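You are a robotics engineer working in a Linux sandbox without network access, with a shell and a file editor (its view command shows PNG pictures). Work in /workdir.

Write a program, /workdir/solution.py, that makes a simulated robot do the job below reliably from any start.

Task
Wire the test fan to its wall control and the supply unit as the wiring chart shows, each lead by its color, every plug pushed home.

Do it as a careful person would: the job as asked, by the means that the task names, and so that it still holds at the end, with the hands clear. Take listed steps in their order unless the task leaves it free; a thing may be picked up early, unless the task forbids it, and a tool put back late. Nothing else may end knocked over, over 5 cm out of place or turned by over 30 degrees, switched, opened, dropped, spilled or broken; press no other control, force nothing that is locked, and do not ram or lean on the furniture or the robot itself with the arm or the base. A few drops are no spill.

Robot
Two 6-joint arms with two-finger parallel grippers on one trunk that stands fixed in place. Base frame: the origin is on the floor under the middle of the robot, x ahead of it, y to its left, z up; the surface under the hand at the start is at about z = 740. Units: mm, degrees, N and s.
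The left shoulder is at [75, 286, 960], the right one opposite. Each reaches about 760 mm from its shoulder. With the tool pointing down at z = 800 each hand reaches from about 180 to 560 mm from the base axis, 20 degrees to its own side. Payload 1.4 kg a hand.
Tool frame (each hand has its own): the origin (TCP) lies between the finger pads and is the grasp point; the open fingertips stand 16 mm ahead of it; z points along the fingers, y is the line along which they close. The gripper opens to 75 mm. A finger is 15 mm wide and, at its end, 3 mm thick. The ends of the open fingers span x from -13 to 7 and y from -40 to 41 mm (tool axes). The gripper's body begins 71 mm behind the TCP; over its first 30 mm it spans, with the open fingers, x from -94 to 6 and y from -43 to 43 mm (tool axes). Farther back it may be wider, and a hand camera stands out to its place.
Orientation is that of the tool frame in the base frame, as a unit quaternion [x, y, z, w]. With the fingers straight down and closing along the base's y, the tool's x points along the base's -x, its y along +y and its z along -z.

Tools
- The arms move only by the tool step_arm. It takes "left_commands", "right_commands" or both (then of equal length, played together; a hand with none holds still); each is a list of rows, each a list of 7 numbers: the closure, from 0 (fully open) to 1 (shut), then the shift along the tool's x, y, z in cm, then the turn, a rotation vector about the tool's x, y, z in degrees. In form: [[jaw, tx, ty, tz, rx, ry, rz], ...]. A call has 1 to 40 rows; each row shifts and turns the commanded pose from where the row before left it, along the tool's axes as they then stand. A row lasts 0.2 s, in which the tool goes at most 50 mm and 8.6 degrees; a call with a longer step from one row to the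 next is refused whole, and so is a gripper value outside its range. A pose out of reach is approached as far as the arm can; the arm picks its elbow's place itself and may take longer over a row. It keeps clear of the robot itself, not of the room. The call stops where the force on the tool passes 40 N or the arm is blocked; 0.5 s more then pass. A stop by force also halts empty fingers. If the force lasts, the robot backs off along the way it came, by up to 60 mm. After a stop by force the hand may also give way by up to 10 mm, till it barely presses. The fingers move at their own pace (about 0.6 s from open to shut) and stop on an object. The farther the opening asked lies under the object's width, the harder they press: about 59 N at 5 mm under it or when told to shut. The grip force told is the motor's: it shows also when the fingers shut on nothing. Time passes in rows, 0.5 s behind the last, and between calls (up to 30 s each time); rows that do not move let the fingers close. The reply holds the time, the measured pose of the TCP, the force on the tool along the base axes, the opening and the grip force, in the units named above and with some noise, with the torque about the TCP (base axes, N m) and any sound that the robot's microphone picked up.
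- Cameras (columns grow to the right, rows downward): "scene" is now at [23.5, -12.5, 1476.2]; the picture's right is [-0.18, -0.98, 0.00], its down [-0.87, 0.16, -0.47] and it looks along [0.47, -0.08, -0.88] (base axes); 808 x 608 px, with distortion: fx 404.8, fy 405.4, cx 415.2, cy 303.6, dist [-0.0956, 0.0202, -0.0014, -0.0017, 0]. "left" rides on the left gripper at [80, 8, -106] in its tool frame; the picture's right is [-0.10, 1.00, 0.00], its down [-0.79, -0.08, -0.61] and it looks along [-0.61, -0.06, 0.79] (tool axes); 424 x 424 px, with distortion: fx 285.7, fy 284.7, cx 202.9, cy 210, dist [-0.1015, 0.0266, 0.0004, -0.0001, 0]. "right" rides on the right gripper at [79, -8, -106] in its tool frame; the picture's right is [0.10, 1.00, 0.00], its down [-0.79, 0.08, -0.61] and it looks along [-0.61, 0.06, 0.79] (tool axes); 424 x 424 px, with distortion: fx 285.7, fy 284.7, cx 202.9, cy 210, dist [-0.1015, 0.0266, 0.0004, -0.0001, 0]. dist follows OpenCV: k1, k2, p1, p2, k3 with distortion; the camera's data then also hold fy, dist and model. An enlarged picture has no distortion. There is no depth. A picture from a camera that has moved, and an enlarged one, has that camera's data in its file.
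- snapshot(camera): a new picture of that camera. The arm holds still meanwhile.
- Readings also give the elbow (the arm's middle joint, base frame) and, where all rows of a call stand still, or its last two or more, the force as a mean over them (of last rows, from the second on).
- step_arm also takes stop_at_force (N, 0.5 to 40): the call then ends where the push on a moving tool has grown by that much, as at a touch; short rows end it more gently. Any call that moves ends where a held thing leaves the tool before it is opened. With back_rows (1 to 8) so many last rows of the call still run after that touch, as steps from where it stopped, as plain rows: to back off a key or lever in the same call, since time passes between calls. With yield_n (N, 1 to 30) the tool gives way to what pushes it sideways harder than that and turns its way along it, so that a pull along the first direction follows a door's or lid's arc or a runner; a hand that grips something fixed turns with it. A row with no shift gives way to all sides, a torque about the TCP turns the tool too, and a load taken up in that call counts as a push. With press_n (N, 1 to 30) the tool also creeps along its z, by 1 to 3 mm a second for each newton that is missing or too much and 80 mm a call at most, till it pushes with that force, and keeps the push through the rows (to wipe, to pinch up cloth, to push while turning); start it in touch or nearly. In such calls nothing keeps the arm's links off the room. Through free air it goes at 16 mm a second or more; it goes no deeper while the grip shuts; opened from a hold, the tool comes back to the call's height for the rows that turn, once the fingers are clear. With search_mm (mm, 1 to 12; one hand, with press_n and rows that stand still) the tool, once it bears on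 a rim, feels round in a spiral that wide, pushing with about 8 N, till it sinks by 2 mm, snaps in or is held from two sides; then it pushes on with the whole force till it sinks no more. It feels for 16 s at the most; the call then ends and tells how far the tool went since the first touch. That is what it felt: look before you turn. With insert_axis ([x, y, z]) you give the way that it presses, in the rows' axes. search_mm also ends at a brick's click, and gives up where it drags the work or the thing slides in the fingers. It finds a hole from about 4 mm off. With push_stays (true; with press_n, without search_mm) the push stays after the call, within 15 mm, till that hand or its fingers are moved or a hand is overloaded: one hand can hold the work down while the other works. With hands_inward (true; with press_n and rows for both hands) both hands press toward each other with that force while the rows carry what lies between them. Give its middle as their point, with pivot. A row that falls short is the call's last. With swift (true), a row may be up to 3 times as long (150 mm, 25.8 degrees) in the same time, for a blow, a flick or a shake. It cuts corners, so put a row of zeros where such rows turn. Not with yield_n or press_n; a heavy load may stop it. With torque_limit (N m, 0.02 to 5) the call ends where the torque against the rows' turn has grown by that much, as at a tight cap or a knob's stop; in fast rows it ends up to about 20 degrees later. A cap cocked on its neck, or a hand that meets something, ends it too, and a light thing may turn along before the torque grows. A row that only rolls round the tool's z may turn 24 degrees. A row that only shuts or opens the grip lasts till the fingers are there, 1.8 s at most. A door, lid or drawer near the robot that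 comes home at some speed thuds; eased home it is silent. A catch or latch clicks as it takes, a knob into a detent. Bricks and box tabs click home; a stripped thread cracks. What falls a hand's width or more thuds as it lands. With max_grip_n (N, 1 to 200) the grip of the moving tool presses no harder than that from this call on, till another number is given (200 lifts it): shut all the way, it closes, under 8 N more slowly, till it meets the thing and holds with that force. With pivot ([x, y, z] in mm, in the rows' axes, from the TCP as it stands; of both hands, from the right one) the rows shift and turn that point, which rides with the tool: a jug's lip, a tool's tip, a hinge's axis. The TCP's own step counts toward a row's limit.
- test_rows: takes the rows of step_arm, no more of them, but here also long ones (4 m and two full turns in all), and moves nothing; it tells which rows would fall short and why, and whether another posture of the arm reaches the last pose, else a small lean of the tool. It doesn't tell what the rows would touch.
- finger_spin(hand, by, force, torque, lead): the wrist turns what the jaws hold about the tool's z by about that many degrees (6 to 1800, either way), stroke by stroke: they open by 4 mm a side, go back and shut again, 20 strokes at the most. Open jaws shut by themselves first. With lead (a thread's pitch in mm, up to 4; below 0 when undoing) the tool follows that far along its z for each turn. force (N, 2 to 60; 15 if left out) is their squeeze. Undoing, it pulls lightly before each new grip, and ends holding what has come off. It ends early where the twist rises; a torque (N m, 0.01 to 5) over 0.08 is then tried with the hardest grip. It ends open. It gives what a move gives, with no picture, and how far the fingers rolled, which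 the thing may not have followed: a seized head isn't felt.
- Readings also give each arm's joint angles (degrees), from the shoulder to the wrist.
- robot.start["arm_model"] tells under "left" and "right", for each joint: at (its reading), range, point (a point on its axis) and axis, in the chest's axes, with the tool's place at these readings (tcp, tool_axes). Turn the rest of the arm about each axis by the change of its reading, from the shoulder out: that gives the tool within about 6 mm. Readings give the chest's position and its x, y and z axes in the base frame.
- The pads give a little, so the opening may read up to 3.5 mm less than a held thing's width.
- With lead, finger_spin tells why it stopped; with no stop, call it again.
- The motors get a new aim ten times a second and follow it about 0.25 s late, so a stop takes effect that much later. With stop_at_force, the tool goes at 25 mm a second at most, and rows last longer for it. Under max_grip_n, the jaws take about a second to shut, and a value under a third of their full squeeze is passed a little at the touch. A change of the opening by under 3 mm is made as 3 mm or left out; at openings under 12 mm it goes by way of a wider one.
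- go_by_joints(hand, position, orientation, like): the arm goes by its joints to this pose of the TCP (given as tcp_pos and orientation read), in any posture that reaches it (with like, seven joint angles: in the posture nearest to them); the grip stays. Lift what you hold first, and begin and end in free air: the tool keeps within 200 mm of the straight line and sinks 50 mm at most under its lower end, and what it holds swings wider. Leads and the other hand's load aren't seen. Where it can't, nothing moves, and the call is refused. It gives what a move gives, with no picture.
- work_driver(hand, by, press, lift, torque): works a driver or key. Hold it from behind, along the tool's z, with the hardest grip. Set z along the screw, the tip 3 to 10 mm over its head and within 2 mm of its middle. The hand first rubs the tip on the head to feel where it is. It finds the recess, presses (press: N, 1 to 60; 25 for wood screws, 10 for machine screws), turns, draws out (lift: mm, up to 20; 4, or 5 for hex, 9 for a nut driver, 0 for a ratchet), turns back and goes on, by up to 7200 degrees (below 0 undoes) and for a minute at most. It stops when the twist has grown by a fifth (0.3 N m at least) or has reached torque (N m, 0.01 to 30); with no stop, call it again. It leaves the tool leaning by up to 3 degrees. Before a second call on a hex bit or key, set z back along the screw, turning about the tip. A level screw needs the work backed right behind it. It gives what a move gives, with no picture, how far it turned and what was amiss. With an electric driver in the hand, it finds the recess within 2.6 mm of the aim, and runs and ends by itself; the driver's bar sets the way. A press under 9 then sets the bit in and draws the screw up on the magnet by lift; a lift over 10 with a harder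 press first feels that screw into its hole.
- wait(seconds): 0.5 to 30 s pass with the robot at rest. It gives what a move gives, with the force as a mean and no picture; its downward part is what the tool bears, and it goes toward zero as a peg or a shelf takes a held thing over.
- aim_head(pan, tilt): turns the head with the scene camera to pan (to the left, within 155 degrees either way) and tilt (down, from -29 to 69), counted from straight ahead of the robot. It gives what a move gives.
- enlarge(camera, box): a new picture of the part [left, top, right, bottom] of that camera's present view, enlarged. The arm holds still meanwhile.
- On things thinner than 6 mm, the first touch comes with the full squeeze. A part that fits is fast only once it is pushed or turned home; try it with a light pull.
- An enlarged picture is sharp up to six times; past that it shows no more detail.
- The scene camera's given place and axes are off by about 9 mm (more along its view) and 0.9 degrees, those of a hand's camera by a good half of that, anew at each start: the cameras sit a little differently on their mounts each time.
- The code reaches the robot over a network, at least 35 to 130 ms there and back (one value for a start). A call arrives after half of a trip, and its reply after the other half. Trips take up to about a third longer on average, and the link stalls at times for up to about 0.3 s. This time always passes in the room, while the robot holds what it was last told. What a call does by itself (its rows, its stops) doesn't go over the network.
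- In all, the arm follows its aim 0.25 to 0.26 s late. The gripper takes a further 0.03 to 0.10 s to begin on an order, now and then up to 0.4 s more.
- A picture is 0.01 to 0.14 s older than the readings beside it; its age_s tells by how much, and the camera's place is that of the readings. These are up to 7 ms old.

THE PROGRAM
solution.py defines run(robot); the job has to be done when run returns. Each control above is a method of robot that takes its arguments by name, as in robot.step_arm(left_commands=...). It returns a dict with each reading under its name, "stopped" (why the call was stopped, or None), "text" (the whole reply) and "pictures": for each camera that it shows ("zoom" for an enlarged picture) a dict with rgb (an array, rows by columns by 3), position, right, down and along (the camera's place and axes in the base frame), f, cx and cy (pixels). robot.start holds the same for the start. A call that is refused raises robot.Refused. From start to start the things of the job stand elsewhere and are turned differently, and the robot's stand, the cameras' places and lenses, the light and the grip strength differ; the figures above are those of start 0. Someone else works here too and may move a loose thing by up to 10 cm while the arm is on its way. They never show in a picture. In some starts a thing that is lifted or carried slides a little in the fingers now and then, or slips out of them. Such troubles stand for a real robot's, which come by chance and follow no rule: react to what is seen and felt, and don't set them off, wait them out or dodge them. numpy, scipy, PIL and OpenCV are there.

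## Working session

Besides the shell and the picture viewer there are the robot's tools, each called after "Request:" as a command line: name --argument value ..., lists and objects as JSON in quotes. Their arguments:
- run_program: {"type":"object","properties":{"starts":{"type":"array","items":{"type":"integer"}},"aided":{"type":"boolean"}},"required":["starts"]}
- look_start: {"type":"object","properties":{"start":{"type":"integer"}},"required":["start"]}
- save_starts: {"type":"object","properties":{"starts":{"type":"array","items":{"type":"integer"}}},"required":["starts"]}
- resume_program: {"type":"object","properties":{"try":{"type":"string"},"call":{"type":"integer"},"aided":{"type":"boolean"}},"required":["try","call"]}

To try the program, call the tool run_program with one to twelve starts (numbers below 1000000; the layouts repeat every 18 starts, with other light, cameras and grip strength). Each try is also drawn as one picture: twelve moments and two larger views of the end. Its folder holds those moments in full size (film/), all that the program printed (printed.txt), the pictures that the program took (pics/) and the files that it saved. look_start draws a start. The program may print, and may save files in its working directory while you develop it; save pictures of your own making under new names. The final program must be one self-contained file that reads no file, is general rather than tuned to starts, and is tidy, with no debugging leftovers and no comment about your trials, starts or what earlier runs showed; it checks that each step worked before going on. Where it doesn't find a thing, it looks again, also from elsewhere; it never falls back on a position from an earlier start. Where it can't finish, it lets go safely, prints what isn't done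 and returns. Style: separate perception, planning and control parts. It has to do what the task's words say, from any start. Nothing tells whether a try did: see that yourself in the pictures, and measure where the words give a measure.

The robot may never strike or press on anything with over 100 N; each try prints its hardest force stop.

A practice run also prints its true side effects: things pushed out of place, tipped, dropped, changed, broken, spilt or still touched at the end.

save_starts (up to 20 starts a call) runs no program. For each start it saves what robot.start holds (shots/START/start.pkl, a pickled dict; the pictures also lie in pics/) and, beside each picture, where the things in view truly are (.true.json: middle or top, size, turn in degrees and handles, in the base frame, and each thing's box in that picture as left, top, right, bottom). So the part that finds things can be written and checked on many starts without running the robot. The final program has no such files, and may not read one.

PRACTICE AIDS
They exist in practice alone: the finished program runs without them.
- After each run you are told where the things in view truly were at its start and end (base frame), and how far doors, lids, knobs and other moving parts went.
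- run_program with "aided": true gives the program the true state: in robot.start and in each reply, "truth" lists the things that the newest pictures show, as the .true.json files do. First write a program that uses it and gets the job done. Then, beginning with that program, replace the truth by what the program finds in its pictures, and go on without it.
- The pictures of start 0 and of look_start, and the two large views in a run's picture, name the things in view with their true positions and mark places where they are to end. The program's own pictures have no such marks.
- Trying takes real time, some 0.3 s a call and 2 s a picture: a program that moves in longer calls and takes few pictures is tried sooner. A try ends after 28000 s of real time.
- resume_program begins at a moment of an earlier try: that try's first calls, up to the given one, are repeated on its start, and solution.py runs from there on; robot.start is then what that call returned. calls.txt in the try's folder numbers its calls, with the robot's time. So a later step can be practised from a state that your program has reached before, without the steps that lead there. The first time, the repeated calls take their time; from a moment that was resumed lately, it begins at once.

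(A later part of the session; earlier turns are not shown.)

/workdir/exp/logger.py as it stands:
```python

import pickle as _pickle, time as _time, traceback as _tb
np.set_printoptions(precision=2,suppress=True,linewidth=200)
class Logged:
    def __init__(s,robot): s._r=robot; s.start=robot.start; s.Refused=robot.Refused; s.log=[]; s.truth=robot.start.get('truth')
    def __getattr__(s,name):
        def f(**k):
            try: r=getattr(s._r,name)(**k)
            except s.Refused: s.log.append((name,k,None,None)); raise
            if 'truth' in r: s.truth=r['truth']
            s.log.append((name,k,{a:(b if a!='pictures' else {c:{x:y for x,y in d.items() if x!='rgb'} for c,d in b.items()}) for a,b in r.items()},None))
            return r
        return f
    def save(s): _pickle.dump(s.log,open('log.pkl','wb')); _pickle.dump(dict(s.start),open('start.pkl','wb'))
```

```bash
cd /workdir; cat mk.sh; cat exp/short.py; cat sm.py; ls runs exp
```

```text
#!/bin/sh
# mk.sh [final]: build solution.py
cd /workdir; if [ "$1" = final ]; then cat src/p*.py > solution.py; else cat src/p*.py exp/logger.py exp/hooks.py $1 > solution.py; fi; python3 -m py_compile solution.py; python3 -m pyflakes solution.py 2>/dev/null
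Job.MOST_ACTIONS=34
# python3 sm.py 015 [starts]: one line per action
import sys,glob,re
for d in sorted(glob.glob('/workdir/runs/%s_*'%sys.argv[1]),key=lambda d:int(d.split('start')[1])):
    if sys.argv[2:] and d.split('start')[1] not in sys.argv[2:]: continue
    out=[]; sv=''
    for l in open(d+'/printed.txt'):
        l=l.rstrip()
        if l.startswith('--'):
            p=l.split()[3:]; sv=' '.join(x for x in p if '?' in x)+''.join(' no-'+c for c in('black','blue','red','white','green') if c+':' not in l)+(l[l.index('{'):] if '{}' not in l else '')
        elif l.startswith('=='):
            p=l.split(); out.append('%d/%s %s%s%s'%(len([o for o in out if '/' in o[:4]]),p[1],'['+sv.strip()+']' if sv else '',{'Relay':'~','PlugIn':'','PushHome':'H'}[p[3]]+p[4][0],'-'+p[5] if p[3]=='Relay' else p[6][2:]))
        elif 'LEFT' in l: out[-1]+=' NOT '+l.split()[-1] if 'NOT' in l else ' ok'
        elif 'SNAP' in l: out[-1]+=' %dN'%float(re.findall(r'[\d.]+',l)[0])
        elif l and not l.startswith(' ') and not l.startswith('Not done'):
            t=re.sub(r'^(With the \w+ lead|At socket \d+): (the )?','',l).replace('; the commanded pose is now the measured one','').replace("arm didn't get there: ",'')
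            t=re.sub(r"\w+ (plug|lead) isn't where it was seen",'UNSEEN',t); t=re.sub(r'stopped in row \d+ \(\w+ hand\): (the )?','',t)
            if not out: out.append('')
            out[-1]+=' <'+t.rstrip('.')[:60]+'>'
    print('##',d.split('/')[-1],'|',' | '.join(out))
exp:
bench004.pkl
cand_0.pkl
cand_1.pkl
d_find.py
e1.py
e2.py
e3.py
e4.py
e5.py
e6.py
e7.py
e8.py
ends013.pkl
fast.py
find_0.pkl
find_1.pkl
fingerfit.py
hooks.py
inhand015.pkl
logger.py
mk_surv.py
model.py
p4_dijkstra.bak
plotq.py
r_cand.py
r_cand2.py
r_cand3.py
r_find.py
rows.pkl
short.py
sight_cases.pkl
sock015.pkl
sock_data.py
survey.py
t_cand.py
t_chain.py
t_chain2.py
t_chain3.py
t_find.py
t_inhand.py
t_inhand2.py
t_leads.py
t_plan.py
t_rod.py
t_seat.py
t_sight.py
t_sock.py
v_find.py
v_plan.py
v_tint.py

runs:
013_start18
013_start19
013_start20
013_start21
013_start22
013_start24
013_start27
013_start29
013_start30
013_start31
013_start33
013_start34
015_start0
015_start1
015_start10
015_start14
015_start16
015_start3
015_start4
015_start7
016_start1
016_start11
016_start12
016_start13
016_start15
016_start17
016_start2
016_start4
016_start5
016_start6
016_start8
016_start9
```

```bash
cd /workdir && cat src/p1_geometry.py src/p5_kinematics.py
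```

```text
"""Wire the test fan, its wall control and the supply unit as the wiring chart shows.

Parts: geometry, perception, planning, control, job. Units are mm, degrees, N and s.
A pose is a 4 x 4 matrix. The frames used besides the robot's base and tool frames:
  bench: origin on the bench top under the leftmost socket, x into the sockets, y left, z up;
  plug:  origin in the middle of the body's front face, x along the pin;
  heel:  the tool's axes, with the origin between the fingertips' rear corners.
"""
from collections import Counter
from contextlib import contextmanager, suppress
from dataclasses import dataclass
from itertools import product

import cv2
import numpy as np
from scipy import ndimage
from scipy.spatial import cKDTree
from scipy.spatial.transform import Rotation

# ======================================================================================
# Geometry
# ======================================================================================

HANDS = ("left", "right")
COLOURS = ("black", "blue", "red", "white", "green")
X, Y, Z = np.eye(3)

BENCH_TOP = 740.0
BENCH_FRONT, BENCH_LEFT, BENCH_RIGHT = -270.0, 200.0, -715.0
SOCKET_HEIGHT, RING_RADIUS = 44.0, 9.0
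SOCKETS = np.array([[0, -y, SOCKET_HEIGHT] for y in (0, 40, 80, 170, 210, 250, 350, 390, 430, 470)])
UNIT_SOCKETS = ([0, 1, 2], [3, 4, 5], [6, 7, 8, 9])  # the supply unit, the wall control and the fan
WIRING = ("green", "white", "black", "black", "red", "blue", "blue", "white", "red", "green")
UNIT_HEIGHT, UNIT_DEPTH = 85.0, 60.0
# Centres and half sizes of the supply unit, the wall control, its knobs, the fan, its blades and its hub.
FIXTURES = np.array([[(30, -40, 42.5), (30, 64, 42.5)], [(30, -210, 42.5), (30, 64, 42.5)],
                     [(35, -210, 91), (14, 44, 6)], [(30, -410, 42.5), (30, 88, 42.5)],
                     [(30, -410, 97), (20, 95, 12)], [(30, -410, 106), (30, 30, 21)]])
CHART_SPACE, WALL_SPACE = [(250, -250, 140), (130, 450, 140)], [(0, -1020, 0), (2000, 300, 2000)]
ROBOT_PLATE = np.array([(0, 0, 912), (157, 393, 8)])  # in the base frame
LABEL_CENTRE, LABEL_SIZE = np.array([30.0, -40.0, UNIT_HEIGHT]), (100.0, 40.0)

PIN_LENGTH, PIN_RADIUS = 14.0, 1.5
BODY_LENGTH, BODY_RADIUS = 30.0, 6.0
SLEEVE_LENGTH, SLEEVE_RADII = 11.0, (4.4, 2.8)
PLUG_TAIL = -X * (BODY_LENGTH + SLEEVE_LENGTH)
CORD_RADIUS, CORD_STEP = 2.0, 4.0
CORD_LENGTHS = {"black": 340, "blue": 340, "red": 420, "white": 520, "green": 600}
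CORD_ARCH = (0, 30, 165, 230), (SOCKET_HEIGHT, 39, 9, CORD_RADIUS)  # a cord's heights, so far from a seated plug

HEEL = np.array([6.0, 0.0, 16.0])
FULL_OPENING = 75.0


def unit(vector):
    vector = np.asarray(vector, float)
    return vector / np.maximum(np.linalg.norm(vector, axis=-1, keepdims=True), 1e-12)


def length(vector):
    return np.linalg.norm(vector, axis=-1)


def pose_of(position, rotation):
    pose = np.eye(4)
    pose[:3, :3], pose[:3, 3] = rotation, position
    return pose


def shift(vector):
    return pose_of(vector, np.eye(3))


def turn(rotation_vector):
    """A turn about the origin; the vector's length is the angle."""
    return pose_of(0, cv2.Rodrigues(np.radians(np.asarray(rotation_vector, float)))[0])


def turn_of(pose):
    return Rotation.from_matrix(pose[:3, :3]).as_rotvec(degrees=True)


def inverse(pose):
    return pose_of(-pose[:3, :3].T @ pose[:3, 3], pose[:3, :3].T)


def moved(pose, points):
    return np.asarray(points, float) @ pose[:3, :3].T + pose[:3, 3]


def nudge(change, pivot=(0, 0, 0)):
    """A turn by change[3:] about the pivot, followed by a shift by change[:3]."""
    pivot = np.asarray(pivot, float)
    return shift(pivot + change[:3]) @ turn(change[3:]) @ shift(-pivot)


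def heading(vector):
    return np.degrees(np.arctan2(vector[..., 1], vector[..., 0]))


def wrapped(angle):
    return (angle + 180) % 360 - 180


def level_way(yaw):
    return np.stack([np.cos(np.radians(yaw)), np.sin(np.radians(yaw)), np.zeros(np.shape(yaw))], -1)


def level_pose(position, yaw):
    """The upright pose, or poses, at these positions and with these headings."""
    pose = np.zeros(np.shape(yaw) + (4, 4)) + np.eye(4)
    pose[..., :3, 0], pose[..., :3, 1], pose[..., :3, 3] = level_way(yaw), level_way(yaw + 90), position
    return pose


def over(value, limit=0.0):
    """By how much a value passes a limit."""
    return np.maximum(value - limit, 0)


def straight_path(start, end, step_mm, step_degrees, at_least=1):
    """Evenly spaced poses after start, up to and including end."""
    way, twist = end[:3, 3] - start[:3, 3], turn_of(inverse(start) @ end)
    count = int(np.ceil(max(at_least, length(way) / step_mm, length(twist) / step_degrees)))
    return [shift(way * k / count) @ start @ turn(twist * k / count) for k in range(1, count + 1)]


# ======================================================================================
# Planning
# ======================================================================================

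FINGERS_DOWN = pose_of(0, np.diag([-1.0, 1.0, -1.0]))


def grasp(radius, opening, tilt=0.0, roll=0.0):
    """The heel's pose in the frame of a lying plug or cord, with the lower fingertip on the bench."""
    depth = (radius - (opening / 2 + FINGER_SECTIONS[0, 2]) * abs(np.sin(np.radians(roll)))) / np.cos(np.radians(roll))
    return turn(X * roll) @ shift(-Z * depth) @ turn(-Y * tilt) @ FINGERS_DOWN


PLUG_OPENING, CORD_OPENING, RELEASE_OPENING = 24.0, 17.0, 19.0
# To plug in, the hand leans back from the pin far enough to keep its fingers and body off the units.
PLUG_GRASP = shift(-X * 24.0) @ grasp(BODY_RADIUS, PLUG_OPENING, tilt=40.0)
HOVER = shift((-10, 0, 55))
STAND_OFF = shift((-45, 0, 45))
OFF_PLUG = inverse(PLUG_GRASP) @ shift((-12, 0, 18)) @ PLUG_GRASP  # in the heel frame
PARKED = np.array([0.0, -32, 105, 32, 90, 0])


def seat(socket, roll):
    """The pose of a plug that is home in this socket, rolled about its pin."""
    return shift(SOCKETS[socket]) @ turn(X * roll)


class Kinematics:
    """One arm's joints for poses of its heel in the base frame, from the robot's own model."""
    STIFFNESS = np.radians([80e3, 80e3, 80e3, 10e3, 10e3, 10e3])  # N mm a degree
    GREATEST_LEAD = 26.5  # a joint much farther behind its command counts as blocked
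    STRAIGHTEST_ELBOW = 28.0

    def __init__(self, start, hand):
        model, used = start["arm_model"][hand], [0, 1, 3, 4, 5, 6]
        chest = Z * start["chest position"][2]
        self.limits, self.home = np.array(model["range"])[used], np.array(model["at"])[used]
        self.limits[2, 0] = self.STRAIGHTEST_ELBOW
        self.points, self.axes = np.array(model["point"])[used] + chest, unit(model["axis"])[used]
        axes = Rotation.from_matrix(np.transpose(model["tool_axes"])).as_matrix()
        self.heel = pose_of(model["tcp"] + chest, axes) @ shift(HEEL)
        square = np.array([0.0, 0, 90, 90, 90, 0])
        (self.heel, self.points, self.axes), self.home = self.chain(square), square
        wrist = np.r_[self.points[5, :2], self.points[4, 2]]
        self.wrist, self.drop = moved(inverse(self.heel), wrist), self.points[3, 2] - wrist[2]
        self.upper_arm, self.forearm = np.diff(self.points[1:4, ::2], axis=0)

    def chain(self, joints):
        """The heel's pose, and a point and the axis of each joint, at these joint angles."""
        pose, points, axes = np.eye(4), [], []
        for point, axis, angle in zip(self.points, self.axes, joints - self.home):
            points.append(moved(pose, point))
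            axes.append(pose[:3, :3] @ axis)
            pose = pose @ nudge(np.r_[0, 0, 0, axis * angle], point)
        return pose @ self.heel, np.array(points), np.array(axes)

    def slopes(self, joints):
        """The heel's shift and turn (rows) for a degree of each joint (columns)."""
        heel, points, axes = self.chain(joints)
        return np.hstack([np.radians(np.cross(axes, heel[:3, 3] - points)), axes]).T

    def joints(self, heels):
        """The joint angles for one pose or many; out of reach, the elbow is past its limit."""
        x, y, z = np.moveaxis(heels[..., :3, :3] @ self.wrist + heels[..., :3, 3], -1, 0)
        x, y = x - self.points[0, 0], y - self.points[0, 1]
        swing = np.arctan2(y, x)
        ahead, left, up = np.moveaxis(heels[..., :3, :3] @ FINGERS_DOWN[:3, :3], (-2, -1), (0, 1))
        ahead, left = np.cos(swing) * ahead + np.sin(swing) * left, np.cos(swing) * left - np.sin(swing) * ahead
        pitch, roll = np.arctan2(ahead[2], up[2]), np.arctan2(left[0], left[1])
        side = -np.arcsin(np.clip(left[2], -1, 1))
        out = np.hypot(x, y) - self.points[1, 0] + self.points[0, 0] + self.drop * np.sin(pitch)
        rise = z - self.points[1, 2] + self.drop * np.cos(pitch)
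        upper, fore = length(self.upper_arm), length(self.forearm)
        bend = np.arccos(np.clip((out ** 2 + rise ** 2 - upper ** 2 - fore ** 2) / (2 * upper * fore), -1, 1))
        shoulder = np.arctan2(out, rise) - np.arctan2(fore * np.sin(bend), upper + fore * np.cos(bend))
        elbow = bend - np.arctan2(*self.forearm) + np.pi / 2 - np.maximum(np.hypot(out, rise) - upper - fore, 0) / 100
        return np.degrees(np.stack([swing * self.axes[0, 2], shoulder, elbow, np.pi + pitch - shoulder - elbow,
                                    np.pi / 2 + side * self.axes[4, 0], roll * self.axes[5, 2]], -1))

    def lead(self, heel, force, point):
        """How far the soft joints' commands must lead for this point of the heel frame to push with the force."""
        slopes = self.slopes(self.joints(heel))
        return (np.degrees(force @ slopes[:3]) + np.cross(heel[:3, :3] @ point, force) @ slopes[3:]) / self.STIFFNESS

    def pushing(self, heel, force, point):
        """The command that holds this pose while its point pushes with the force, or as hard as the joints may."""
        lead = self.lead(heel, force, point)
        return self.chain(self.joints(heel) + lead / max(1, np.abs(lead).max() / self.GREATEST_LEAD))[0]

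    def leeway(self, joints):
        """How many degrees the joints keep from the nearest of their limits."""
        return np.minimum(joints - self.limits[:, 0], self.limits[:, 1] - joints).min(-1)


class Calibration:
    """Where an arm's heel truly is in the bench frame: its reading, with learnt corrections.

    The corrections are an offset for each joint and a shift of the whole arm. A steady part is
    kept from sighting to sighting; a passing part, from play and flex, is found anew each time.
    """
    STEADY = np.diag(np.r_[1.2, 1.2, 1.2, 2.5, 2.5, 2.5, 11, 10, 4] ** 2)
    PASSING = np.diag(np.r_[0.15, 0.2, 0.2, 0.4, 0.4, 0.4, 0.5, 0.5, 0.5] ** 2)

    def __init__(self, kinematics):
        self.kinematics, self.base = kinematics, np.eye(4)
        self.steady, self.passing, self.doubt = np.zeros(9), np.zeros(9), self.STEADY.copy()

    def offset(self, reading, corrections):
        joints = self.kinematics.joints(reading)
        chain = self.kinematics.chain
        return shift(corrections[6:]) @ chain(joints + corrections[:6])[0] @ inverse(chain(joints)[0])

    def true_pose(self, reading):
        return self.base @ self.offset(reading, self.steady + self.passing) @ reading

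    def reading_for(self, pose):
        reading = wanted = inverse(self.base) @ pose
        for _ in range(3):
            reading = inverse(self.offset(reading, self.steady + self.passing)) @ wanted
        return reading

    def joints_for(self, poses):
        return self.kinematics.joints(shift(-self.steady[6:]) @ inverse(self.base) @ poses) - self.steady[:6]

    def pose_at(self, joints):
        return self.base @ shift(self.steady[6:]) @ self.kinematics.chain(joints + self.steady[:6])[0]

    def joint_path(self, start, end):
        """Poses after start, up to end, along which every joint turns evenly."""
        first, last = self.joints_for(start), self.joints_for(end)
        count = int(max(np.abs(last - first).max() / 5, length(turn_of(inverse(start) @ end)) / 6)) + 2
        return [self.pose_at(joints) for joints in np.linspace(first, last, count)[1:-1]] + [end]

    def learn(self, reading, pose, spread, lasting=True):
        """Take in a sighting of the heel; spread is that of its shift and turn along the bench's axes."""
        expected = self.base @ self.offset(reading, self.steady) @ reading
        miss = np.r_[pose[:3, 3] - expected[:3, 3], turn_of(pose @ inverse(expected))]
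        slopes = np.hstack([self.kinematics.slopes(self.kinematics.joints(reading) + self.steady[:6]), np.eye(6, 3)])
        slopes = np.kron(np.eye(2), self.base[:3, :3]) @ slopes
        doubt = self.doubt * lasting
        gain = slopes.T @ np.linalg.inv(slopes @ (doubt + self.PASSING) @ slopes.T + np.diag(np.square(spread)))
        self.steady += doubt @ gain @ miss
        self.passing = self.PASSING @ gain @ miss
        self.doubt -= doubt @ gain @ slopes @ doubt
```

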